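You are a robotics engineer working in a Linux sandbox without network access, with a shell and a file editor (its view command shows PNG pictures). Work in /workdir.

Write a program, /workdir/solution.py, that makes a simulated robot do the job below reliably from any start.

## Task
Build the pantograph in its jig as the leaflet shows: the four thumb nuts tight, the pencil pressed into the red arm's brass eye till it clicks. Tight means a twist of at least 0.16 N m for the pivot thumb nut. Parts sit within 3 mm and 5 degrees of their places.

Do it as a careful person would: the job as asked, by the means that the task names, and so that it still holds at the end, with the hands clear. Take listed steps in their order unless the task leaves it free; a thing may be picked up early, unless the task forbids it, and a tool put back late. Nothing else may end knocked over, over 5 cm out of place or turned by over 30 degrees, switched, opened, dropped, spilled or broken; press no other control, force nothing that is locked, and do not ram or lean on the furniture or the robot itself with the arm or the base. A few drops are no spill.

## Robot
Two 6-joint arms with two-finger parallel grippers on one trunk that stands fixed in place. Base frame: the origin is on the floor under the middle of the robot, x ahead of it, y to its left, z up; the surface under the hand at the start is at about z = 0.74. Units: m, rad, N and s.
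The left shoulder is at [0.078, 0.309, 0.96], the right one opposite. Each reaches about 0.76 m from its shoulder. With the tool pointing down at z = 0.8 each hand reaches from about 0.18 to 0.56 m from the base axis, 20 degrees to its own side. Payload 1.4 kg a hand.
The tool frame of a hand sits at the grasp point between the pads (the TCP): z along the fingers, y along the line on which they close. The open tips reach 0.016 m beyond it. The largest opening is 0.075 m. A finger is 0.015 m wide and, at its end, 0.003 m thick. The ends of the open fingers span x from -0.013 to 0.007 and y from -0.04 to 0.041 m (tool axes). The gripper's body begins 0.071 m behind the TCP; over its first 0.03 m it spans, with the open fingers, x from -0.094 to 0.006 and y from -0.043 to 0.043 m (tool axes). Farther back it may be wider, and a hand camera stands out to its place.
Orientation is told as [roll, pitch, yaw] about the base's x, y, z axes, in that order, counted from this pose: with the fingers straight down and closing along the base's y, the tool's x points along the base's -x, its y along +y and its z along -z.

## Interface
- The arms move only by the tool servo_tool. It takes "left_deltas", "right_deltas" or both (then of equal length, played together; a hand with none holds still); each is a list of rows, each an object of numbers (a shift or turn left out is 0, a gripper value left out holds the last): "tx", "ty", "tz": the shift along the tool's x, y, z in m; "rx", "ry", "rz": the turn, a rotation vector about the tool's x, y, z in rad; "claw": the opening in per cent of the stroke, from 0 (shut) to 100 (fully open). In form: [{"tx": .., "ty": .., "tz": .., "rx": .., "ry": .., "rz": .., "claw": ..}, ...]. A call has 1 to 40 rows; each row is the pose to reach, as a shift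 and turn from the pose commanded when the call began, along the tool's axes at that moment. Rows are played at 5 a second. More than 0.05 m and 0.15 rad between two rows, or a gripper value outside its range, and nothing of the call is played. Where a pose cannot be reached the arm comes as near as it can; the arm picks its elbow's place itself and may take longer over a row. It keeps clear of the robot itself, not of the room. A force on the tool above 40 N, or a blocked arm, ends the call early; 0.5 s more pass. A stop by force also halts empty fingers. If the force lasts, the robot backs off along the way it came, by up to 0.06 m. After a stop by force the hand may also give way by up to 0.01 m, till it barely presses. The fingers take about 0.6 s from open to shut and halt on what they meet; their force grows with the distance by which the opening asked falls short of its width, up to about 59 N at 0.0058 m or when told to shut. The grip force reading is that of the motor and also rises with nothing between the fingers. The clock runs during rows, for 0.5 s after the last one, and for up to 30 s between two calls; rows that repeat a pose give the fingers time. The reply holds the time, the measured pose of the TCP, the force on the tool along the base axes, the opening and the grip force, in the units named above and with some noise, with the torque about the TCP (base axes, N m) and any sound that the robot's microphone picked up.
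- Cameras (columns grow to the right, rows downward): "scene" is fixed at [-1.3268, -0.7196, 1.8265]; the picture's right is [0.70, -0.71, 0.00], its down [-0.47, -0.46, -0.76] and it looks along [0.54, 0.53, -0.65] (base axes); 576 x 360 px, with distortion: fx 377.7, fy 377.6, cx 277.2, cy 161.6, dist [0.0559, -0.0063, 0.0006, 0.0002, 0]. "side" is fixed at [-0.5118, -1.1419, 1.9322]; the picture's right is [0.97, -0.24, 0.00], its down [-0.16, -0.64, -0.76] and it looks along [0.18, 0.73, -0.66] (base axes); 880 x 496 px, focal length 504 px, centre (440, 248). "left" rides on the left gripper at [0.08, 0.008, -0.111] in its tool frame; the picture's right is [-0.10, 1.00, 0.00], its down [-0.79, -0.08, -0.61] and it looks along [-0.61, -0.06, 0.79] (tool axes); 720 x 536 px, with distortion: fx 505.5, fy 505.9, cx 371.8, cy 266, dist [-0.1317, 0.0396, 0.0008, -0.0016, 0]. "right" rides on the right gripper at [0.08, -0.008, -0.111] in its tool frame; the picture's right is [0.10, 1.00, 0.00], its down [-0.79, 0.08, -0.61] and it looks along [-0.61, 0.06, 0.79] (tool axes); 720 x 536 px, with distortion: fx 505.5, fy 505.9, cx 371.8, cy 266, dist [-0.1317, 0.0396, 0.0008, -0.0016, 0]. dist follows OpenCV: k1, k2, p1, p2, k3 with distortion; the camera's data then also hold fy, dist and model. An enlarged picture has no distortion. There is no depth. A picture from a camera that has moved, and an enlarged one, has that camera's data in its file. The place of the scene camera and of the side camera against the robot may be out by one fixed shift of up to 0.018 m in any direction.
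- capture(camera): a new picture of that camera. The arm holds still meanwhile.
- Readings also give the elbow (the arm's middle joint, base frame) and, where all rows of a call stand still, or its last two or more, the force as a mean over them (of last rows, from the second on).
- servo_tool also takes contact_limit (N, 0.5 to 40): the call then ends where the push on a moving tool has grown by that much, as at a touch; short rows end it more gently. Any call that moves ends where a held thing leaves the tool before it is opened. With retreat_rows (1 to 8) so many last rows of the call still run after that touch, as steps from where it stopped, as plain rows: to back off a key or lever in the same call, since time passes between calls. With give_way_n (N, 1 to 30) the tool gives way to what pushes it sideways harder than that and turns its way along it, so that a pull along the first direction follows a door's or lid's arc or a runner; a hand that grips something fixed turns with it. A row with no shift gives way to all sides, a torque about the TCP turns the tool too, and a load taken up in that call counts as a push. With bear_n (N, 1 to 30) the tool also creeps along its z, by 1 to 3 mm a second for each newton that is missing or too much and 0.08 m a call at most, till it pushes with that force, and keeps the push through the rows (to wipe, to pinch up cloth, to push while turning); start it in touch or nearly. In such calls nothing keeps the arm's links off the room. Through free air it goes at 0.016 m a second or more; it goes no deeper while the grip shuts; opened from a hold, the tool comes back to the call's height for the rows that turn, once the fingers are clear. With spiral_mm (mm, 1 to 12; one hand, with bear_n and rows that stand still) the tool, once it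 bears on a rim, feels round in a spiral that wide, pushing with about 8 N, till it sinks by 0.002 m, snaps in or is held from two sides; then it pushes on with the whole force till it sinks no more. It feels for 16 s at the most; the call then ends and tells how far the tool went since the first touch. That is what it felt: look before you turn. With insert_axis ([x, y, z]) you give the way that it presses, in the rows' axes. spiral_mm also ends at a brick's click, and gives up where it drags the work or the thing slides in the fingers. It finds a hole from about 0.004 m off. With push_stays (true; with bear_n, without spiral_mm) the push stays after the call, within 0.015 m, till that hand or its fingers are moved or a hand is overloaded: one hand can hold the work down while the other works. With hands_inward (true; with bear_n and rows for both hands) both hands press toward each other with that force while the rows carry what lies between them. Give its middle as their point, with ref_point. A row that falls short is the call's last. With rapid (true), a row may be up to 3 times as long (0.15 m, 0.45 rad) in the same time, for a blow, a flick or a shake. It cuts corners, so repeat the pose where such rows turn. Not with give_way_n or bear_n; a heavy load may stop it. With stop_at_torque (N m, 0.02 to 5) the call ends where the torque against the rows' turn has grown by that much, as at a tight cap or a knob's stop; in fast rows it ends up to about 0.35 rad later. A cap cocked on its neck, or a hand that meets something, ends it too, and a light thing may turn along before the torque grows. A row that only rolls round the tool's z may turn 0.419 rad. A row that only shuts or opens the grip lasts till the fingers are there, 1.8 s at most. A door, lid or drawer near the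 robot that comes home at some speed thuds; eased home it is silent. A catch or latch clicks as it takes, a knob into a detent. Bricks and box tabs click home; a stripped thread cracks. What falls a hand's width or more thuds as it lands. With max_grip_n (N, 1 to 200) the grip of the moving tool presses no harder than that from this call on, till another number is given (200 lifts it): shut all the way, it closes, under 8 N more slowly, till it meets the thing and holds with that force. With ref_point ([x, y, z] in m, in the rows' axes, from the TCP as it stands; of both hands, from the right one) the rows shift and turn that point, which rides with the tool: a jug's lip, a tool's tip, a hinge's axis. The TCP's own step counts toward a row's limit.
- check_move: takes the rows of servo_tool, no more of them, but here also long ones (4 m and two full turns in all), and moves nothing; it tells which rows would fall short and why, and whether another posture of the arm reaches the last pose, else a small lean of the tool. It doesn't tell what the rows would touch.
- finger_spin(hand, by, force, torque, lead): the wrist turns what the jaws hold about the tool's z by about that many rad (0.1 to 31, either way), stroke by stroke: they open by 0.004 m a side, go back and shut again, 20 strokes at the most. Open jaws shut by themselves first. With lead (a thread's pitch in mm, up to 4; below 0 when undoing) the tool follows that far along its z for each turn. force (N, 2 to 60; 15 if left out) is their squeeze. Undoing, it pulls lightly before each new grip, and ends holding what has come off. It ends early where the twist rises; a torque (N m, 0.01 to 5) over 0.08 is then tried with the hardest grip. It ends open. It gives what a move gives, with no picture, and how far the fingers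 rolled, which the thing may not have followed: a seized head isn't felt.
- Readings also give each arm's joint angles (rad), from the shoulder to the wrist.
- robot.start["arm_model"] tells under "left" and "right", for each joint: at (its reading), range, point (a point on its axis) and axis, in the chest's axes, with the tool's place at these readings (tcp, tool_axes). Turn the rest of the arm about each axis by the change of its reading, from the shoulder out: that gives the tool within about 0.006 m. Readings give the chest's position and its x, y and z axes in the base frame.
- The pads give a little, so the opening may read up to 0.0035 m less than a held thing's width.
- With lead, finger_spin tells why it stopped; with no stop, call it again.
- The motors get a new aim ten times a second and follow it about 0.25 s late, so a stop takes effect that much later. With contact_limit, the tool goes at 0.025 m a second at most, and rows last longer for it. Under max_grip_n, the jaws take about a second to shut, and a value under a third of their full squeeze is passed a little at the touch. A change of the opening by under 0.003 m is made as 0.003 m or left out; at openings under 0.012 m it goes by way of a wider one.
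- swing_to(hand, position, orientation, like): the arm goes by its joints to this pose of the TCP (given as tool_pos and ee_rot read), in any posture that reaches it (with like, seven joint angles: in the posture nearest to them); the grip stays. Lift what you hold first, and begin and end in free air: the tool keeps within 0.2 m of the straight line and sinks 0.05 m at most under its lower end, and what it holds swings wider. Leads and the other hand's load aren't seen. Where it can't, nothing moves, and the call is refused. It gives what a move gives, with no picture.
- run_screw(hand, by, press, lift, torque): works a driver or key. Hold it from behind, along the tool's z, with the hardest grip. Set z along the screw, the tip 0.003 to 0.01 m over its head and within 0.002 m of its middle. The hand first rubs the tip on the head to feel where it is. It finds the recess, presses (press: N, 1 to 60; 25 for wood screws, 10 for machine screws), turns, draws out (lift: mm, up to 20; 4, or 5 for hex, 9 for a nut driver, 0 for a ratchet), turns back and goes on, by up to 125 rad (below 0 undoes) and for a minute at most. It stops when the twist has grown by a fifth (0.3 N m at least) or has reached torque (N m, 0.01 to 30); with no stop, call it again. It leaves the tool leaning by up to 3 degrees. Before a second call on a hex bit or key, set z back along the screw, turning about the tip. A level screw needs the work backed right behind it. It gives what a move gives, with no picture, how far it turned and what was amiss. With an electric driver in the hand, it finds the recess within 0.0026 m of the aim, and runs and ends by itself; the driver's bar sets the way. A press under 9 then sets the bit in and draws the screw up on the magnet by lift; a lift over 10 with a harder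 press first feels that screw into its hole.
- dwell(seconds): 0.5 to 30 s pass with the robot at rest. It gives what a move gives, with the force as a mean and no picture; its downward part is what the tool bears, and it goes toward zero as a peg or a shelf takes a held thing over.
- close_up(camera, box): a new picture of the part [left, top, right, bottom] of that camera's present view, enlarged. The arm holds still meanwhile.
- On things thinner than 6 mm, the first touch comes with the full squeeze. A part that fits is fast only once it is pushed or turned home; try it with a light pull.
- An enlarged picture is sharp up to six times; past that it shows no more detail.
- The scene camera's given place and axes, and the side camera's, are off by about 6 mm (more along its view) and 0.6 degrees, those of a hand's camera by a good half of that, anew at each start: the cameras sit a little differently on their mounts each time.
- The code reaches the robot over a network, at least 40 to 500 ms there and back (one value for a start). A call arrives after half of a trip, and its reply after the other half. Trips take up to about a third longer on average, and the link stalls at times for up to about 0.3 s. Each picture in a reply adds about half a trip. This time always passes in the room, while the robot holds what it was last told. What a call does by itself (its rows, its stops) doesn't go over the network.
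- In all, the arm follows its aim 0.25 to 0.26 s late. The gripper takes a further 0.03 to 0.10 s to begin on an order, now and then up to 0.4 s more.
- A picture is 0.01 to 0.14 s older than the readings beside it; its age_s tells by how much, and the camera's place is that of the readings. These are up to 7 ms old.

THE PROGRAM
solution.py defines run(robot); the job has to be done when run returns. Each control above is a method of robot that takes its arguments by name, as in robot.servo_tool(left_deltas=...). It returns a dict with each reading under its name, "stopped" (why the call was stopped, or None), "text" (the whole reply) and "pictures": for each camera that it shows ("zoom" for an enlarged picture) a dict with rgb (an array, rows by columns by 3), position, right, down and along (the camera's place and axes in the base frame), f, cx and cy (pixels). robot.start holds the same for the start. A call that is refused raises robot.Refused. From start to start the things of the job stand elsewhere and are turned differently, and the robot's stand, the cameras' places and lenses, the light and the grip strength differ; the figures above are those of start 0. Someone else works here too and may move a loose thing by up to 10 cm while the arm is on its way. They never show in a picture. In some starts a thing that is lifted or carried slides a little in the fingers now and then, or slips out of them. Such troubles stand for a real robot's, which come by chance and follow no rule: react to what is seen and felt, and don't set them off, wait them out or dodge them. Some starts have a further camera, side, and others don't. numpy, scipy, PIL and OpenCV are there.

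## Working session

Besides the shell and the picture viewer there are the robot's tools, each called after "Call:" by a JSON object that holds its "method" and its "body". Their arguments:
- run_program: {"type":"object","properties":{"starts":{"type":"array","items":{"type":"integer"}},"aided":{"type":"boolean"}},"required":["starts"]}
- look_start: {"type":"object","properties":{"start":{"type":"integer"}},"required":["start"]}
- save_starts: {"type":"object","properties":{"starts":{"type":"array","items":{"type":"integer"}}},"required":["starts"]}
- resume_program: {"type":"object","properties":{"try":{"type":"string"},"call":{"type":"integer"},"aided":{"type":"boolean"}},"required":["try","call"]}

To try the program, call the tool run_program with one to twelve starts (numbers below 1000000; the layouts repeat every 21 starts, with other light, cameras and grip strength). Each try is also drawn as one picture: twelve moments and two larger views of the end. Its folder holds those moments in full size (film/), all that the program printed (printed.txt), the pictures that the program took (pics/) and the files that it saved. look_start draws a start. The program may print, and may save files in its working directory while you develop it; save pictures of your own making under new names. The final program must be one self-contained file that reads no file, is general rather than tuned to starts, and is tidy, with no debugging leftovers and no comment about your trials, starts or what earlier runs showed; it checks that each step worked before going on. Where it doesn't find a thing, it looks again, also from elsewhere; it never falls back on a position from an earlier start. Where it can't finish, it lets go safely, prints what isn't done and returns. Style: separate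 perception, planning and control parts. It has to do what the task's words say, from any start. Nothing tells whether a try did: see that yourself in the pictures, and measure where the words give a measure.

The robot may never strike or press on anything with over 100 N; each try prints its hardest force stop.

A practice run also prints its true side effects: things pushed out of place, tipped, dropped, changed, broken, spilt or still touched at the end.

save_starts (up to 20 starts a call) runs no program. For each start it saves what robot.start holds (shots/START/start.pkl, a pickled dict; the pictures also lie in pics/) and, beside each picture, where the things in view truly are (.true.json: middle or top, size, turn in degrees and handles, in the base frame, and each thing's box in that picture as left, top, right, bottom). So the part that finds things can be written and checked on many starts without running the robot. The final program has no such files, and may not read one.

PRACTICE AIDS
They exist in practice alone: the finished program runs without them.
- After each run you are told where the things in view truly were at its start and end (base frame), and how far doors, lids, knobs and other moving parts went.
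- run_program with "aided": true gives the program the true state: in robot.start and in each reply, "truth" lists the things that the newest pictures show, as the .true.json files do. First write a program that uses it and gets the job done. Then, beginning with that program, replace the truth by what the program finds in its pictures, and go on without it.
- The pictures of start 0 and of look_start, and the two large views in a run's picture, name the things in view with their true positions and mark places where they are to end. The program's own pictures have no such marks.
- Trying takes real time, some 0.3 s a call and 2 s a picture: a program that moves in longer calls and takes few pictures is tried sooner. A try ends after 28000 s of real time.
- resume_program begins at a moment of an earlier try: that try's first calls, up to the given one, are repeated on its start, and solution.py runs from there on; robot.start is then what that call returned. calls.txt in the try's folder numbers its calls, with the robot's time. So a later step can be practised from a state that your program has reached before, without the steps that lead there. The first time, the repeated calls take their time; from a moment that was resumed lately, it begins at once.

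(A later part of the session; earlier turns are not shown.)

View /tmp/c1.png

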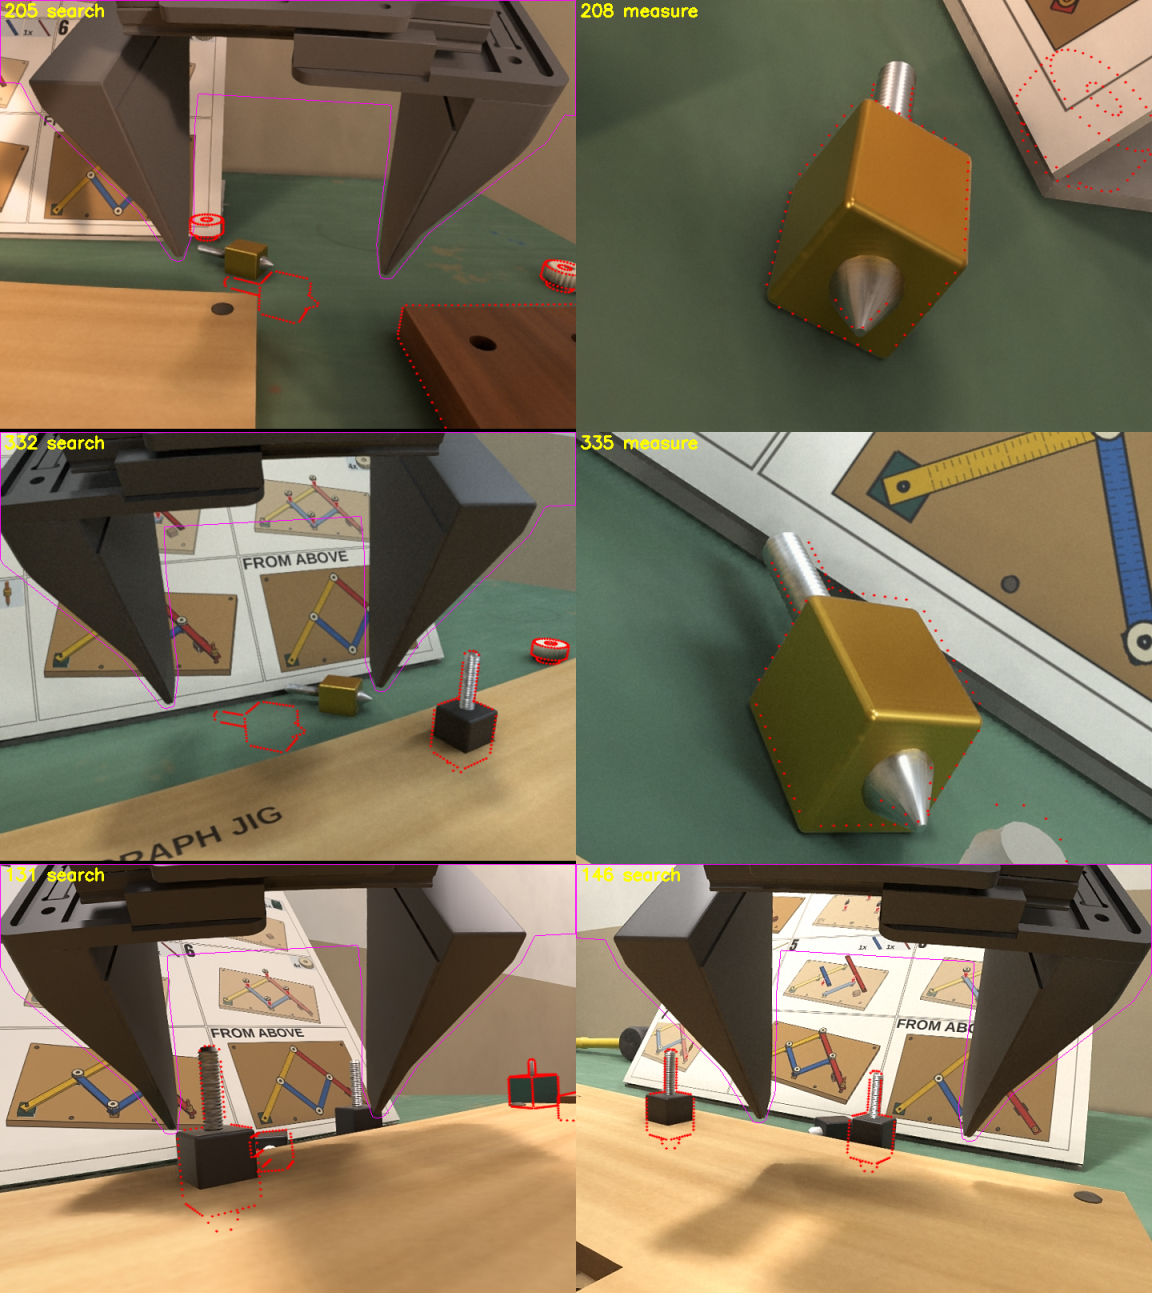

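```bash
cd /workdir; sed -n 1,150p src/10_geometry.py | grep -E '^(def|class|[A-Z]+ =|import|from|    def)' | tr '\n' ';' | cut -c1-1800; echo; sed -n 1,48p src/15_shapes.py; cat src/45_calibration.py | sed -n 5,80p
```

```text
import contextlib;import copy;import functools;import itertools;from collections import Counter, namedtuple;import cv2;import numpy as np;from scipy.spatial import ConvexHull;from scipy.spatial.transform import Rotation;DOWN = np.diag([-1.0, 1.0, -1.0]);def unit(v):;def norm(v):;def wrap(angle, period=2 * np.pi):;def rot(vector):;def rotvec(R):;def rx(a):;def ry(a):;def rz(a):;def pose(t=(0, 0, 0), R=None):;def inv(T):;def apply(T, points):;def shifted(T, shift):;def turned(T, vector, about):;def between(start, end, share):;def from_twist(twist):;def to_twist(T):;def adjoint(T):;def spread(shift, turn):;def heading(v):;def level(angle):;def angle_between(a, b):;def box_corners(low, high):;class Solid:;    def __init__(self, corners):;    def at(self, T):;    def distance(self, points):;    def hides(self, points, eye, grow=0.0):;

# ----------------------------------------------------------------------------
# Shapes, and the edges that they show to an eye
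# ----------------------------------------------------------------------------

Edges = namedtuple("Edges", "point tangent inward colour")
ANY, DARK, LIGHT = (0, 0, 0), (-1, -1, -1), (1, 1, 1)


def join(parts):
    return Edges(*(np.concatenate(column) for column in zip(*parts)))


def some(edges, keep):
    return Edges(*(column[keep] for column in edges))


def moved(edges, T):
    R = T[:3, :3]
    return Edges(apply(T, edges.point), edges.tangent @ R.T, edges.inward @ R.T, edges.colour)


def line_edges(a, b, inward, count, colour=ANY, trim=0.1):
    """Samples of a straight edge. colour is how the inside differs from the outside, if known."""
    a, b = np.array(a, float), np.array(b, float)
    along = np.linspace(trim, 1 - trim, count)[:, None]
    return Edges(a + (b - a) * along, *(np.tile(unit(v), (count, 1)) for v in (b - a, inward, colour)))


def outline_edges(corners, count, colour=ANY, trim=0.15):
    corners = np.array(corners, float)
    middle = corners.mean(0)
    return join([line_edges(a, b, middle - (a + b) / 2, count, colour, trim)
                 for a, b in zip(corners, np.roll(corners, -1, 0))])


def ring_edges(centre, radius, count, colour=ANY):
    a = (np.arange(count) + 0.5) / count * 2 * np.pi
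    out = np.c_[np.cos(a), np.sin(a), 0 * a]
    return Edges(centre + radius * out, np.cross(Z, out), -out, np.tile(unit(colour), (count, 1)))


def square(centre, side):
    return centre + side / 2 * np.array([[-1, -1, 0], [1, -1, 0], [1, 1, 0], [-1, 1, 0]])


class Block:
    """A box about the z axis, with rounded edges."""


PLAY = np.array([3.7, 1, 1, 1, 2, 1.4]) / 1000
WORK_POINT = np.array([0.42, 0, 0.8])


class Calibration:
    """Joint offsets, flex under weight, gear play, base and camera poses, and a local remainder."""
    OFFSET, FLEX, SLACK, BASE, CAMERA, LOCAL = (slice(6 * k, 6 * k + 6) for k in range(6))
    LOCAL_SPREAD = spread(0.0015, 0.0025)

    def __init__(self, chain, mount):
        self.chain, self.mount = chain, mount
        self.x = np.zeros(36)
        self.x[self.FLEX] = np.array([0, 0.6, 0.3, 3, 3, 0]) / 1000
        self.x[self.SLACK] = np.array([3.7, 0.9, 0, 0, 2, 1.4]) / 1000
        self.P = np.diag(np.r_[15, 25, 25, 55, 40, 55, 0.1, 0.6, 1.5, 4, 4, 0.1, 0.8, 0.5, 0.5, 0.7, 0.7, 0.5,
                               40, 40, 8, 7, 7, 50, 3, 3, 3, 6, 6, 6, np.zeros(6)] ** 2) / 1e6
        self.P[self.LOCAL, self.LOCAL] = self.LOCAL_SPREAD
        self.last = self.last_fix = None

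    def base(self, x):
        return pose(WORK_POINT) @ from_twist(x[self.BASE]) @ pose(-WORK_POINT)

    def tool(self, q, slack, x=None, weight=None):
        x = self.x if x is None else x
        weight = self.chain.weight(q) if weight is None else weight
        T = self.base(x) @ self.chain.tool(q + x[self.OFFSET] + x[self.FLEX] * weight + x[self.SLACK] * slack)
        return pose(T[:3, 3] + x[self.LOCAL][:3], rot(x[self.LOCAL][3:]) @ T[:3, :3])

    def camera(self, q, slack, x=None, weight=None):
        x = self.x if x is None else x
        return self.tool(q, slack, x, weight) @ self.mount @ from_twist(x[self.CAMERA])

    def motors(self, T):
        """The readings at which the tool stands at T, with the gear play centred; T may hold many poses."""
        x, T = self.x, np.array(T)
        T[..., :3, 3] -= x[self.LOCAL][:3]
        T[..., :3, :3] = rot(-x[self.LOCAL][3:]) @ T[..., :3, :3]
        q = self.chain.joints(inv(self.base(x)) @ T) - x[self.OFFSET]
        if q.ndim > 1:
            return q - x[self.FLEX] * (0, 10, 5.5, 0.4, 0, 0)
        return q - x[self.FLEX] * self.chain.weight(q - x[self.FLEX] * self.chain.weight(q))

    def drift(self, q):
        """Forgets the local remainder by as much as the hand has moved."""
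        T = self.chain.tool(q)
        step = to_twist(inv(T if self.last is None else self.last) @ T)
        keep = np.exp(-0.03 - (norm(step[:3]) + 0.15 * norm(step[3:])) / 0.4)
        self.last = T
        scale = np.ones(36)
        scale[self.LOCAL] = keep
        self.x, self.P = self.x * scale, self.P * np.outer(scale, scale)
        self.P[self.LOCAL, self.LOCAL] += (1 - keep ** 2) * self.LOCAL_SPREAD

    def sensitivity(self, q, slack, body):
        """How a body's apparent pose, in its own axes, changes with each parameter."""
        weight = self.chain.weight(q)
        seen = inv(self.camera(q, slack, self.x, weight)) @ body
        columns = [inv(body) @ self.camera(q, slack, self.x + 1e-6 * d, weight) @ seen for d in np.eye(36)]
        return -1e6 * np.array([(T[0, 3], T[1, 3], T[2, 3], T[2, 1], T[0, 2], T[1, 0]) for T in columns]).T

    def doubt(self, H):
        return H @ self.P @ H.T

    def learn(self, H, covariance, miss, information):
        """Takes in a fit that was made with the prior covariance and ended miss away from the prior."""
        stiffness = np.linalg.inv(covariance)
        gain = self.P @ H.T @ stiffness
        self.x = self.x + gain @ miss
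        self.P = self.P - gain @ (covariance - np.linalg.inv(stiffness + information)) @ gain.T
        self.P = (self.P + self.P.T) / 2

    def observe(self, H, miss, noise):
        gain = self.P @ H.T @ np.linalg.inv(self.doubt(H) + noise)
        self.x, self.P = self.x + gain @ miss, self.P - gain @ H @ self.P
        self.P = (self.P + self.P.T) / 2
```

```bash
cd /workdir; wc -l src/*.py; cat src/70_arm.py
```

```text
   150 src/10_geometry.py
   152 src/15_shapes.py
    89 src/20_things.py
   108 src/25_robot.py
   163 src/30_vision.py
    72 src/35_jig.py
   215 src/40_parts.py
    80 src/45_calibration.py
   222 src/50_scene.py
    62 src/60_terrain.py
    78 src/62_grasps.py
   197 src/64_planner.py
   217 src/70_arm.py
   219 src/80_worker.py
   123 src/85_skills.py
   214 src/90_job.py
  2361 total

# ----------------------------------------------------------------------------
# Control: one arm. Its joints are springs with friction, so each is aimed past its goal.
# ----------------------------------------------------------------------------

STIFFNESS = np.array([80, 75, 80, 10, 10, 10.0])
LAG = np.array([6.5, 8, 9, 12, 12.5, 12]) / 1000
LAG_BY_LOAD = np.array([0, 1.7, 1.2, 4, 4, 0]) / 1000
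SAG_BY_LOAD = np.array([0, -0.3, -0.5, 2, 0, 0]) / 1000
SCATTER = np.array([1.8, 3.5, 5, 3, 2.2, 2.2]) / 1000
SHOULDER_JOINT = np.eye(6)[1]
HOME = np.array([-0.6, 0.0, 1.55, 1.35, np.pi / 2, 0])
SUBSETS = np.array(list(itertools.product((False, True), repeat=6)))


class Trouble(Exception):
    """A step did not go as planned."""


def fewest_joints(J, miss):
    """A step of the joints against a miss. Each joint that moves adds its scatter, so few are used."""
    options = []
    for subset in SUBSETS[1:]:
        step, used = np.zeros(6), J[:, subset]
        step[subset] = np.linalg.solve(used.T @ used + np.eye(subset.sum()) / 0.05 ** 2, used.T @ miss)
        options.append((norm(miss - J @ step) ** 2 + norm(used * SCATTER[subset]) ** 2 + 0.01 * subset.sum(), step))
    return min(options, key=lambda option: option[0])[1]


class Arm:
    def __init__(self, robot, name):
        start = robot.start
        self.robot, self.name = robot, name
        first, second = start["arm_model"][name]["point"][:2]
        self.chain = Chain(-1 if name == "left" else 1, np.add(start["chest position"], [*first[:2], second[2]]))
        self.q, self.slack, self.clicked = np.delete(start[name + "_joint angles"], 2), np.zeros(6), False
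        self.read(start)
        self.aim = self.q.copy()
        mount = inv(self.chain.tool(self.q)) @ reported_pose(start["pictures"][name])
        self.calibration = Calibration(self.chain, mount)
        self.held = self.hold = self.grasp = self.taken_at = self.last_picture = None
        self.home, self.parked, self.in_step, self.troubles = HOME, False, True, []

    @property
    def pose(self):
        return self.calibration.tool(self.q, self.slack)

    @property
    def load(self):
        """The pose of the held thing."""
        return self.pose @ self.hold

    @property
    def empty(self):
        return self.opening < 0.002

    def spans(self, width):
        """Whether the shut fingers have something of this width between them."""
        return abs(self.opening + 0.001 - width) < 0.003

    def read(self, reply, route=()):
        """Takes in a reply's readings. route is the way that the joints were meant to come."""
        q = np.delete(reply[self.name + "_joint angles"], 2)
        T = self.chain.tool(q)
        R = Rotation.from_euler("xyz", reply[self.name + "_ee_rot"]).as_matrix() @ DOWN
        miss = np.r_[reply[self.name + "_tool_pos"] - T[:3, 3], rotvec(R @ T[:3, :3].T)]
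        weight = np.r_[5, 5, 5, 1, 1, 1]
        J = self.chain.jacobian(q) * weight[:, None]
        self.arrive(q + np.linalg.solve(J.T @ J + np.eye(6), J.T @ (miss * weight)), route)
        self.opening, self.squeeze = reply[self.name + "_opening"], reply[self.name + "_finger_force"]
        self.twist, self.push = reply[self.name + "_ft_torque"][2], reply[self.name + "_contact_force"][2]
        self.clicked |= any(word in str(reply.get("heard")) for word in ("click", "snap"))

    def arrive(self, q, route=()):
        slack = np.clip(self.slack - (q - self.q) / PLAY, -1, 1)
        for point in route:
            slack = np.where(abs(q - point) > 0.012, np.sign(point - q), slack)
        self.q, self.slack = q, slack

    def picture(self, box=None):
        if box is None:
            data = self.robot.capture(camera=self.name)["pictures"][self.name]
        else:
            data = self.robot.close_up(camera=self.name, box=[int(side) for side in box])["pictures"]["zoom"]
        self.arrive(self.chain.joints(reported_pose(data) @ inv(self.calibration.mount)))
        self.last_picture = data
        return data

    def play(self, aims, opening=None, route=(), **options):
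        """Plays joint aims as rows, with further rows where a step is too long."""
        steps, last = [], self.aim
        for aim in np.clip(aims, HARD_RANGE[:, 0], HARD_RANGE[:, 1]):
            speeds = [self.chain.jacobian(q) @ (aim - last) for q in (last, (last + aim) / 2, aim)]
            count = int(max(max(norm(v[:3]) / 0.046, norm(v[3:]) / 0.14) for v in speeds)) + 1
            steps += list(np.linspace(last, aim, count + 1)[1:])
            last = aim
        while steps:
            batch, steps, origin = steps[:40], steps[40:], inv(self.chain.tool(self.aim))
            rows = [dict(zip(("tx", "ty", "tz", "rx", "ry", "rz"), map(float, to_twist(origin @ self.chain.tool(aim)))))
                    for aim in batch]
            if opening is not None:
                rows = [dict(row, claw=float(np.clip(100 * opening / STROKE, 0, 100))) for row in rows]
            reply = self.robot.servo_tool(**{self.name + "_deltas": rows}, **options)
            self.aim = batch[-1]
            self.read(reply, route)
            self.in_step &= "out of reach" not in reply["text"]
            if reply["stopped"]:
                self.recover()
                raise Trouble(f"the {self.name} arm was stopped: {reply['stopped']}")

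    def recover(self):
        """After a stop the commanded pose is unknown: lets go of anything fixed, rises, and sets it anew."""
        if self.held:
            self.held.pose = self.load
        else:
            wider = float(100 * min(self.opening + FINGER_ROOM, STROKE) / STROKE)
            self.robot.servo_tool(**{self.name + "_deltas": [{"claw": wider}]})
        up = self.chain.tool(self.q)[2, :3]
        rows = [dict(zip(("tx", "ty", "tz"), map(float, up * rise))) for rise in np.linspace(0.01, 0.07, 7)]
        self.read(self.robot.servo_tool(**{self.name + "_deltas": rows}))
        self.aim = self.q
        self.synchronise()

    def synchronise(self):
        """Rows count from the commanded pose, which stops and shortfalls change: this sets it outright."""
        aim = np.clip(self.q + self.lead(self.q, 0), JOINT_RANGE[:, 0], JOINT_RANGE[:, 1])
        T = self.chain.tool(aim)
        orientation = Rotation.from_matrix(T[:3, :3] @ DOWN).as_euler("xyz")
        try:
            self.read(self.robot.swing_to(hand=self.name, position=T[:3, 3].tolist(), orientation=orientation.tolist(),
                                          like=np.insert(aim, 2, 0).tolist()))
        except self.robot.Refused:
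            self.in_step = False
        else:
            self.aim, self.in_step = aim, True

    def lead(self, q, direction):
        """How far past its goal each joint has to be aimed; direction runs from -1 to 1."""
        load = self.chain.weight(q)
        return SAG_BY_LOAD * load + direction * (LAG + LAG_BY_LOAD * abs(load))

    def run(self, route, opening=None, rest=1, forces=None, point=(0, 0, 0), fingers_first=False, **options):
        """Takes the joints along a route. forces, one for each step, are to act at a point of the tool."""
        trail, aims = self.q, []
        for k, q in enumerate(route):
            trail = q - np.clip(q - trail, -0.004, 0.004)
            direction = (q - trail) / 0.004
            aims.append(q + self.lead(q, direction) + self.calibration.x[Calibration.SLACK] * direction)
            if forces is not None:
                aims[-1] = aims[-1] + self.chain.jacobian(q, point)[:3].T @ forces[k] / STIFFNESS
        self.play([self.aim] * fingers_first + aims + aims[-1:] * rest, opening, route[:-1], **options)

    def lowering(self, drop, point):
        """A route on which the shoulder alone lowers a point of the tool."""
        turn = -drop / self.chain.jacobian(self.q, point)[2, 1]
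        return [self.q + SHOULDER_JOINT * turn * k for k in ((0.3, 0.65, 1, 1) if drop else (0,))]

    def work(self, stages, point, drop=0.0, rest=1):
        """Lowers the held thing by drop, then takes it through stages.

        A stage is the thing's pose (None to stay), the force at its point by then, and a number of rows.
        """
        point = apply(self.hold, point)
        route = self.lowering(drop, point)
        forces = [0 * Z] * len(route)
        start = self.calibration.tool(route[-1], self.slack) @ self.hold
        for T, force, count in stages:
            shares = np.linspace(0, 1, count + 1)[1:]
            route += [route[-1] if T is None else self.calibration.motors(between(start, T, k) @ inv(self.hold))
                      for k in shares]
            forces += [forces[-1] + (force - forces[-1]) * k for k in shares]
            start = start if T is None else T
        self.run(route, rest=rest, forces=forces, point=point)

    def line(self, T, step=0.02):
        """The joints' route for a straight move of the tool."""
        start, miss = self.pose, self.miss(T)
        count = int(max(norm(miss[:3]), 0.3 * norm(miss[3:])) / step) + 1
        return [self.calibration.motors(between(start, T, k)) for k in np.linspace(0, 1, count + 1)[1:]]

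    def move(self, T, step=0.02, **options):
        self.run(self.line(T, step), **options)

    def miss(self, T, point=(0, 0, 0)):
        """The shift of a point of the tool and the turn that are left to reach T, in the base's axes."""
        now = self.pose
        return np.r_[apply(T, point) - apply(now, point), rotvec(T[:3, :3] @ now[:3, :3].T)]

    def settle(self, T, within, point=(0, 0, 0), landing=False, tries=8):
        """Nudges the joints till the tool is within the given shifts and turns of T.

        When landing, it is enough that the shoulder alone can bring it there.
        """
        for attempt in range(tries + 1):
            miss, J = self.miss(T, point), self.chain.jacobian(self.q, point)
            if landing:
                arc = J[:, 1] / J[2, 1]
                miss, J = miss - arc * miss[2], J - np.outer(arc, J[2])
            miss, J = miss / within, J / within[:, None]
            if norm(miss) < 1 + 0.1 * attempt or attempt == tries:
                return norm(miss)
            step = fewest_joints(J, miss)
            direction = np.sign(step) * (abs(step) > 0.0005)
            step += self.calibration.x[Calibration.SLACK] * (self.slack + direction) * abs(direction)
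            aim = self.q + step + self.lead(self.q, direction)
            self.play([aim + direction * np.clip((self.aim + 0.7 * step - aim) * direction, 0, 0.015)])

    def poise(self, T, point, within, height=0.005):
        """Brings the held thing, or else the tool, over T so that the shoulder alone can lower it there. Tells how far."""
        tool, point = (T @ inv(self.hold), apply(self.hold, point)) if self.held else (T, point)
        q = self.calibration.motors(tool)
        self.move(self.calibration.tool(q + SHOULDER_JOINT * height / self.chain.jacobian(q, point)[2, 1], 0), 0.008)
        self.settle(tool, within, point, landing=True)
        return -self.miss(tool, point)[2]

    def grip(self, opening, force=200):
        self.play([self.aim], opening, max_grip_n=force)
```

```bash
cd /workdir; cat src/80_worker.py src/85_skills.py
```

```text
# ----------------------------------------------------------------------------
# Control: looking around, going about, and taking things
# ----------------------------------------------------------------------------

STOCK = {"pivot post": 3, "tracer post": 1, "anchor block": 1, "anchor arm": 1, "link arm": 2, "pencil arm": 1,
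         "thumb nut": 4, "pencil in stand": 1, "post holder": 1}
LOOKOUTS = {"right": ((0.02, -0.34), (0.27, -0.36), (0.29, -0.1), (-0.03, -0.1)),
            "left": ((0.29, 0.03), (0.1, 0.34), (-0.03, 0.05))}
SMALL_KINDS = tuple(kind for kind in STOCK if kind not in BARS)
GRASP_WITHIN = np.array([0.0015, 0.0015, 0.0015, 0.03, 0.03, 0.03])


def kinds_like(kind):
    """The kinds that are looked for together with one."""
    return BARS if kind in BARS else SMALL_KINDS + ("pencil",) * (kind == "pencil")


def zoom_box(picture, points, least=130):
    """A part of a whole picture that shows the points."""
    at = picture.project(points)
    at = at[picture.shows(at, -40)] if picture.shows(at, -40).any() else at
    size = np.array([picture.width, picture.height])
    half = np.array([1, 0.75]) * np.clip(((at.max(0) - at.min(0)) * (0.5, 0.67)).max() + 30, least / 2, size[1] * 0.66)
    centre = np.clip((at.max(0) + at.min(0)) / 2, half, size - half)
    return np.r_[centre - half, centre + half]


class Worker:
    def __init__(self, robot):
        self.arms = [Arm(robot, "right"), Arm(robot, "left")]
        self.scene = Scene()

    def look(self, arm):
        picture = self.scene.view(arm, arm.picture())
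        self.scene.locate_hand(arm, picture)
        return picture

    def look_closely(self, arm, picture, points):
        return self.scene.view(arm, arm.picture(zoom_box(picture, points)))

    def travel(self, arm, goal, opening=None):
        """Takes a hand to the goal's joint angles, with the other one out of the way."""
        for other in self.arms:
            if other is not arm and not other.parked:
                self.park(other)
        self.fly(arm, goal, opening)

    def fly(self, arm, goal, opening=None):
        if arm.parked or not arm.in_step:
            arm.synchronise()
        arm.parked = False
        route = [goal] if self.scene.jig is None or arm.calibration.last_fix is None else transit(
            arm, Terrain(self.scene, arm.held), goal, max(arm.opening, opening or 0))
        arm.run(route, opening)

    def park(self, arm):
        self.fly(arm, arm.home)
        arm.parked = True

    def go_and_look(self, arm, point, distance=0.33, yaws=None, opening=STROKE):
        terrain = Terrain(self.scene, arm.held) if arm.calibration.last_fix else None
        for farther in (0, 0.06, 0.12, 0.2):
            goal = view_pose(arm, terrain, point, distance + farther, yaws)
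            if goal is not None:
                self.travel(arm, goal, None if arm.held else opening)
                return self.look(arm)
        return None

    def calibrate(self, arm):
        """Finds the jig with an arm's camera, and the fingers in front of it."""
        side = -arm.chain.side
        spots = [(0.48, y * side, TABLE) for y in (0.08, 0.25, -0.06)] + [(0.36, 0.1 * side, TABLE), (0.6, 0.1 * side, TABLE)]
        if self.scene.jig is not None:
            spots.insert(0, apply(self.scene.jig, (RISE, 0.05 * side, 0)))
        for spot in spots:
            self.go_and_look(arm, np.array(spot), 0.38)
            if arm.calibration.last_fix:
                break
        else:
            raise Trouble(f"the {arm.name} camera does not find the jig")
        for turn in (0.5, -0.4, 0):
            pictures = []
            for opening, swing in ((STROKE, turn), (0, -turn)):
                spot = apply(self.scene.jig, (0.05, 0.09 * side, 0))
                self.go_and_look(arm, spot, 0.27, [heading(spot - arm.chain.shoulder) + swing], opening)
                pictures.append((arm.last_picture, arm.opening))
            if locate_fingers(arm, pictures):
                return
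        raise Trouble(f"the {arm.name} camera does not find the fingers")

    def survey(self, arms, kinds, enough):
        """Looks over the table, from other sides and with the fingers otherwise, till enough is found."""
        for round_, (turn, opening) in enumerate(((0, STROKE), (0.5, 0), (-0.5, STROKE))):
            for arm, (x, y) in ((arm, spot) for arm in arms for spot in LOOKOUTS[arm.name]):
                if round_ and enough():
                    return
                point = apply(self.scene.jig, (x, y, -JIG_THICKNESS))
                yaws = heading(point - arm.chain.shoulder) + turn + np.linspace(-0.3, 0.3, 3)
                picture = self.go_and_look(arm, point, yaws=yaws, opening=opening)
                if picture is not None:
                    self.scene.search(arm, picture, kinds)

    def prepare(self):
        for arm in self.arms:
            raised = shifted(arm.pose, Z * (1.04 - arm.pose[2, 3]))
            arm.run([np.clip(arm.calibration.motors(raised), *JOINT_RANGE.T), arm.home])
            arm.parked = True
        for arm in self.arms[::-1]:
            self.calibrate(arm)
        self.survey(self.arms, STOCK, lambda: all(len(self.scene.loose(kind)) >= count for kind, count in STOCK.items()))

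    def inspect(self, arm, thing, tool=None):
        """Searches a thing's neighbourhood from close by, from the side on which it is to be taken. Tells what it saw."""
        yaws = None if tool is None else heading(tool[:3, 1]) - np.pi / 2 + np.linspace(-0.3, 0.3, 5)
        distance = 0.3 if thing.kind in BARS else 0.21
        picture = self.go_and_look(arm, thing.middle, distance, yaws) or self.go_and_look(arm, thing.middle, distance)
        score, thing.score = thing.score, 0
        seen = [] if picture is None else self.scene.search(arm, picture, kinds_like(thing.kind))
        if thing not in seen:
            thing.score = score - 0.15
        return seen

    def seek(self, kinds, point, enough):
        """Searches round a point from several sides, till enough is found."""
        arm = self.nearest_arm(point)
        for turn, distance in ((0, 0.33), (0.6, 0.28), (-0.6, 0.28)):
            if not enough():
                yaws = heading(point - arm.chain.shoulder) + turn + np.linspace(-0.2, 0.2, 3)
                picture = self.go_and_look(arm, point, distance, yaws)
                if picture is not None:
                    self.scene.search(arm, picture, kinds)

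    def nearest_arm(self, point):
        return min(self.arms, key=lambda arm: norm(point - arm.chain.shoulder) + 0.05 * arm.parked)

    def examine(self, arm, thing):
        """Measures a loose thing between the open fingers."""
        picture = self.look(arm)
        if thing.kind in BARS:
            fit = self.scene.measure(picture, thing, thing.pose, 0.002, 0.01, 0.005)
        else:
            reach = int(0.006 * picture.scale(thing.middle))
            match = match_outline(picture, self.scene.materials(arm, picture), thing.shape, thing.pose, reach)
            close = self.look_closely(arm, picture, apply(match.pose, thing.shape.corners))
            fit = self.scene.measure(close, thing, match.pose, 0.002, 0.04)
        if fit.support < 0.5:
            self.scene.things.remove(thing)
            raise Trouble(f"the {thing.kind} is not where it was")
        thing.pose = fit.pose

    def take_hold(self, thing, move):
        arm, grasp = move.arm, move.grasp
        opening, pad = grasp.width + FINGER_ROOM, apply(inv(grasp.tool), grasp.point)
        self.travel(arm, arm.calibration.motors(shifted(thing.pose @ grasp.tool, Z * HOVER)), opening)
        arm.move(shifted(thing.pose @ grasp.tool, Z * 0.022), 0.012)
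        self.examine(arm, thing)
        target = thing.pose @ grasp.tool
        arm.settle(shifted(target, Z * 0.02), GRASP_WITHIN * (1.5, 1.5, 4, 1.5, 1.5, 1.5), pad)
        arm.run(arm.lowering(arm.poise(target, pad, GRASP_WITHIN, 0.006), pad))
        arm.grip(0)
        if arm.empty or not (grasp.rough or arm.spans(grasp.width)):
            raise Trouble(f"the fingers closed to {arm.opening:.4f} m on the {thing.kind}")
        slip = to_twist(inv(arm.pose @ pose(pad)) @ target @ pose(pad)) * (1, 0, 1, 0, 1, 0)
        arm.held, arm.grasp, arm.hold = thing, grasp, pose(pad) @ from_twist(slip) @ pose(-pad) @ inv(grasp.tool)
        arm.taken_at = thing.pose

    def pick(self, thing, move):
        self.take_hold(thing, move)
        tool = thing.pose @ move.grasp.tool
        if thing.kind == "pencil in stand":
            self.scene.things.append(Thing("pencil stand", thing.pose))
            thing.kind = "pencil"
            move.arm.move(shifted(tool, Z * 0.06), 0.005)
        else:
            move.arm.move(shifted(tool, Z * HOVER), 0.012)

    def drag(self, thing, plan):
        """Presses a fingertip on a thing and pulls it over the table."""
        arm = plan.arm
        self.travel(arm, arm.calibration.motors(shifted(pressing_tool(thing, plan.turn)[0], Z * HOVER)), 0)
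        self.examine(arm, thing)
        tool, tip = pressing_tool(thing, plan.turn)
        arm.settle(shifted(tool, Z * 0.015), 2 * GRASP_WITHIN, tip)
        route = arm.lowering(arm.poise(tool, tip, GRASP_WITHIN, 0.006), tip)
        arm.run(route + route[-1:], forces=[0 * Z] * len(route) + [-3 * Z], point=tip)
        if arm.miss(tool, tip)[2] > 0.009:
            raise Trouble(f"the fingertip missed the {thing.kind}")
        route = [arm.calibration.motors(shifted(tool, plan.way * k)) for k in np.linspace(0.1, 1, 10)]
        arm.run(route, forces=[-4 * Z] * len(route), point=tip)
        arm.move(shifted(arm.pose, Z * HOVER), 0.012)
        thing.pose = shifted(thing.pose, plan.way)

    def check_hold(self, arm):
        """Measures the hand against the jig, and the held thing against the hand."""
        if arm.empty:
            raise Trouble(f"the {arm.held.kind} slipped out of the fingers")
        picture = self.look(arm)
        if arm.grasp.rough:
            return
        data = arm.last_picture
        if arm.held.kind not in BARS:
            data = arm.picture(zoom_box(picture, apply(arm.held.pose, arm.held.shape.corners)))
        fit = locate_held(arm, data)
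        if fit.support > 0.5:
            arm.hold = fit.pose

    def carry(self, arm, goal):
        """Brings the held thing over a goal, and makes sure that it is still held so that it can be put there."""
        self.travel(arm, arm.calibration.motors(shifted(goal, Z * 0.04) @ inv(arm.hold)))
        self.check_hold(arm)

    def let_go(self, arm):
        arm.held.pose, arm.held = arm.load, None
        arm.grip(arm.grasp.width + FINGER_ROOM)
        arm.move(shifted(arm.pose, Z * HOVER), 0.012)

    def lay_down(self, arm, goal):
        arm.work([(shifted(goal, Z * 0.008), 0 * Z, 4), (shifted(goal, -Z * 0.002), 0 * Z, 4)], arm.held.shape.middle)
# ----------------------------------------------------------------------------
# Control: fitting the parts
# ----------------------------------------------------------------------------

ASIDE = np.array([(0, 0, 0), (0, 0, 0), (1, 0, 0), (-1, 0, 0), (0, 1, 0), (0, -1, 0), (1, 1, 0), (-1, -1, 0)]) * 0.0015
CORNERS = ((1, 1), (-1, -1), (1, -1), (-1, 1))
THREAD_LENGTH = 0.006
THREAD_PITCH = 0.001
TURNING_GRIP = 40
TIGHT = 0.2
HARDEST_PUSH = 31


class Fitter(Worker):
    def plug(self, arm, seat):
        """Dips one corner of a square peg into its socket, pushes it into the socket's corner, and rights it."""
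        block = arm.held.shape.pieces[0]
        outward = apply(inv(seat), arm.chain.shoulder)[:2] < 0
        for corner in CORNERS + CORNERS[:2]:
            signs = np.where(outward, 1, -1) * corner
            low = block.centre + block.half * (*signs, -1)
            toward = unit(seat[:3, :3] @ (*signs, 0))
            depth = self.scene.jig[2, 3] - apply(seat, low)[2]
            tilted = turned(seat, np.cross(Z, toward) * 0.08, apply(seat, low))
            over = shifted(tilted, Z * (depth - 0.0015) - toward * 0.001)
            arm.move(shifted(over, Z * 0.016) @ inv(arm.hold))
            self.check_hold(arm)
            drop = arm.poise(over, low, np.array([0.5, 0.5, 1, 30, 30, 10]) / 1000)
            arm.work([(None, -Z * 1.5, 2), (None, toward * 4 - Z * 1.5, 2), (None, toward * 4 - Z * 2, 2),
                      (shifted(seat, Z * (depth - 0.006)), toward * 2 - Z * 3, 7), (seat, -Z * 5, 3)], low, drop + 0.001)
            if arm.load[2, 3] < seat[2, 3] + 0.0015:
                return
            arm.move(shifted(arm.pose, Z * 0.022), 0.004)
        raise Trouble(f"the {arm.held.kind} does not go into its socket")

    def thread(self, arm, goal, studs):
        """Lowers the holes of an arm, or of a nut, over their studs."""
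        is_nut = arm.held.kind == "thumb nut"
        tips = apply(self.scene.jig, [SEAT[stud] + Z * (SEATED + STUD_TOP) for stud in studs[-2:]])
        over = shifted(goal, Z * (tips[0, 2] - goal[2, 3]))
        holes = apply(inv(over), tips)
        within = np.array([0.5, 0.5, 1, 15, 15, 50 if is_nut else 6]) / 1000
        for aside in ASIDE:
            arm.move(shifted(over, Z * 0.012) @ inv(arm.hold))
            self.check_hold(arm)
            drop = arm.poise(shifted(over, aside), holes.mean(0), within)
            arm.work([(None, -Z * 3, 3)] * is_nut, holes.mean(0), drop + 0.003)
            if not is_nut:
                arm.move(shifted(over, aside - Z * 0.011) @ inv(arm.hold), 0.003)
            if (apply(arm.load, holes) - tips)[:, 2].max() < (-0.004 if is_nut else -0.006):
                break
            arm.move(shifted(arm.pose, Z * 0.022), 0.004)
        else:
            raise Trouble(f"the {arm.held.kind} does not go over its studs")
        if not is_nut:
            arm.move(shifted(goal, Z * 0.001) @ inv(arm.hold), 0.003)

    def tighten(self, nut, place):
        """Turns a nut down its thread, stroke by stroke, till it twists the hand back stroke after stroke."""
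        middle = apply(place, Z * WHEEL)
        plan = plan_strokes(self.scene, self.arms, nut, middle)
        if plan is None:
            raise Trouble("no hand can turn the nut")
        arm, pad, opening = plan.arm, pad_point(plan.lean, WHEEL_DEPTH), NUT_WIDTH + FINGER_ROOM
        yaws = np.linspace(plan.first, plan.last, int((plan.first - plan.last) / 0.13) + 2)

        def route(rise):
            return [arm.calibration.motors(wheel_tool(middle + Z * rise, plan.lean, yaw)) for yaw in yaws]

        self.travel(arm, route(HOVER)[-1], opening)
        for part in np.array_split(route(0.025)[::-1], 2):
            arm.run(part)
            self.look(arm)
        twists, height, way_in = [], nut.pose[2, 3] - place[2, 3], []
        for _ in np.arange(0, 9.5, (plan.first - plan.last) / (2 * np.pi)):
            rise = max(height - len(twists) * (plan.first - plan.last) / (2 * np.pi) * THREAD_PITCH, 0.0015)
            arm.run(way_in + [route(rise + k)[0] for k in (0.005, 0.002, 0)], opening, fingers_first=True)
            start = wheel_tool(middle + Z * rise, plan.lean, plan.first)
            if arm.settle(start, GRASP_WITHIN * (1.5, 1.5, 1.5, 2, 2, 4), pad, tries=4) > 2.5:
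                break
            arm.run(route(rise)[1:], 0, forces=[-2 * Z] * len(yaws), point=pad, fingers_first=True, max_grip_n=TURNING_GRIP)
            if not arm.spans(NUT_WIDTH):
                break
            twists.append(arm.twist)
            if is_tight(twists):
                break
            way_in = route(rise + 0.006)[:0:-1]
        arm.grip(opening)
        arm.move(shifted(arm.pose, Z * HOVER), 0.012)
        if not is_tight(twists):
            raise Trouble("the nut does not come tight")
        return arm

    def enter_eye(self, arm, goal):
        """Puts the pencil's tip through the red arm's eye, and lowers it onto its collar."""
        eye = shifted(goal, Z * COLLAR)
        for aside in ASIDE:
            arm.move(shifted(eye, Z * 0.012) @ inv(arm.hold))
            self.check_hold(arm)
            drop = arm.poise(shifted(eye, 1.5 * aside), 0 * Z, np.array([0.8, 0.8, 1, 20, 20, 80]) / 1000)
            arm.work([(None, -Z, 2)], 0 * Z, drop + 0.006)
            if arm.load[2, 3] < eye[2, 3] - 0.005:
                arm.move(shifted(goal, Z * 0.003) @ inv(arm.hold), 0.004)
                if arm.load[2, 3] < goal[2, 3] + 0.012:
                    return
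            arm.move(shifted(eye, Z * 0.012) @ inv(arm.hold), 0.004)
        raise Trouble("the pencil does not go into the eye")

    def press_home(self, arm, goal):
        """Presses the pencil ever harder till it clicks, and lets go of it. Tells whether it clicked."""
        arm.clicked = False
        for force in range(8, 52, 4):
            arm.work([(goal, -Z * (force - 4), 1), (goal, -Z * force, 3)], 0 * Z)
            if arm.clicked or arm.push > HARDEST_PUSH:
                break
        arm.work([(None, -Z * 2, 1)], 0 * Z)
        self.let_go(arm)
        return arm.clicked


def is_tight(twists):
    """Whether the last two strokes both ended against a twist well beyond the arm's own friction."""
    return len(twists) > 4 and min(twists[-2:]) > min(np.percentile(twists, 30), 0.25) + TIGHT
```

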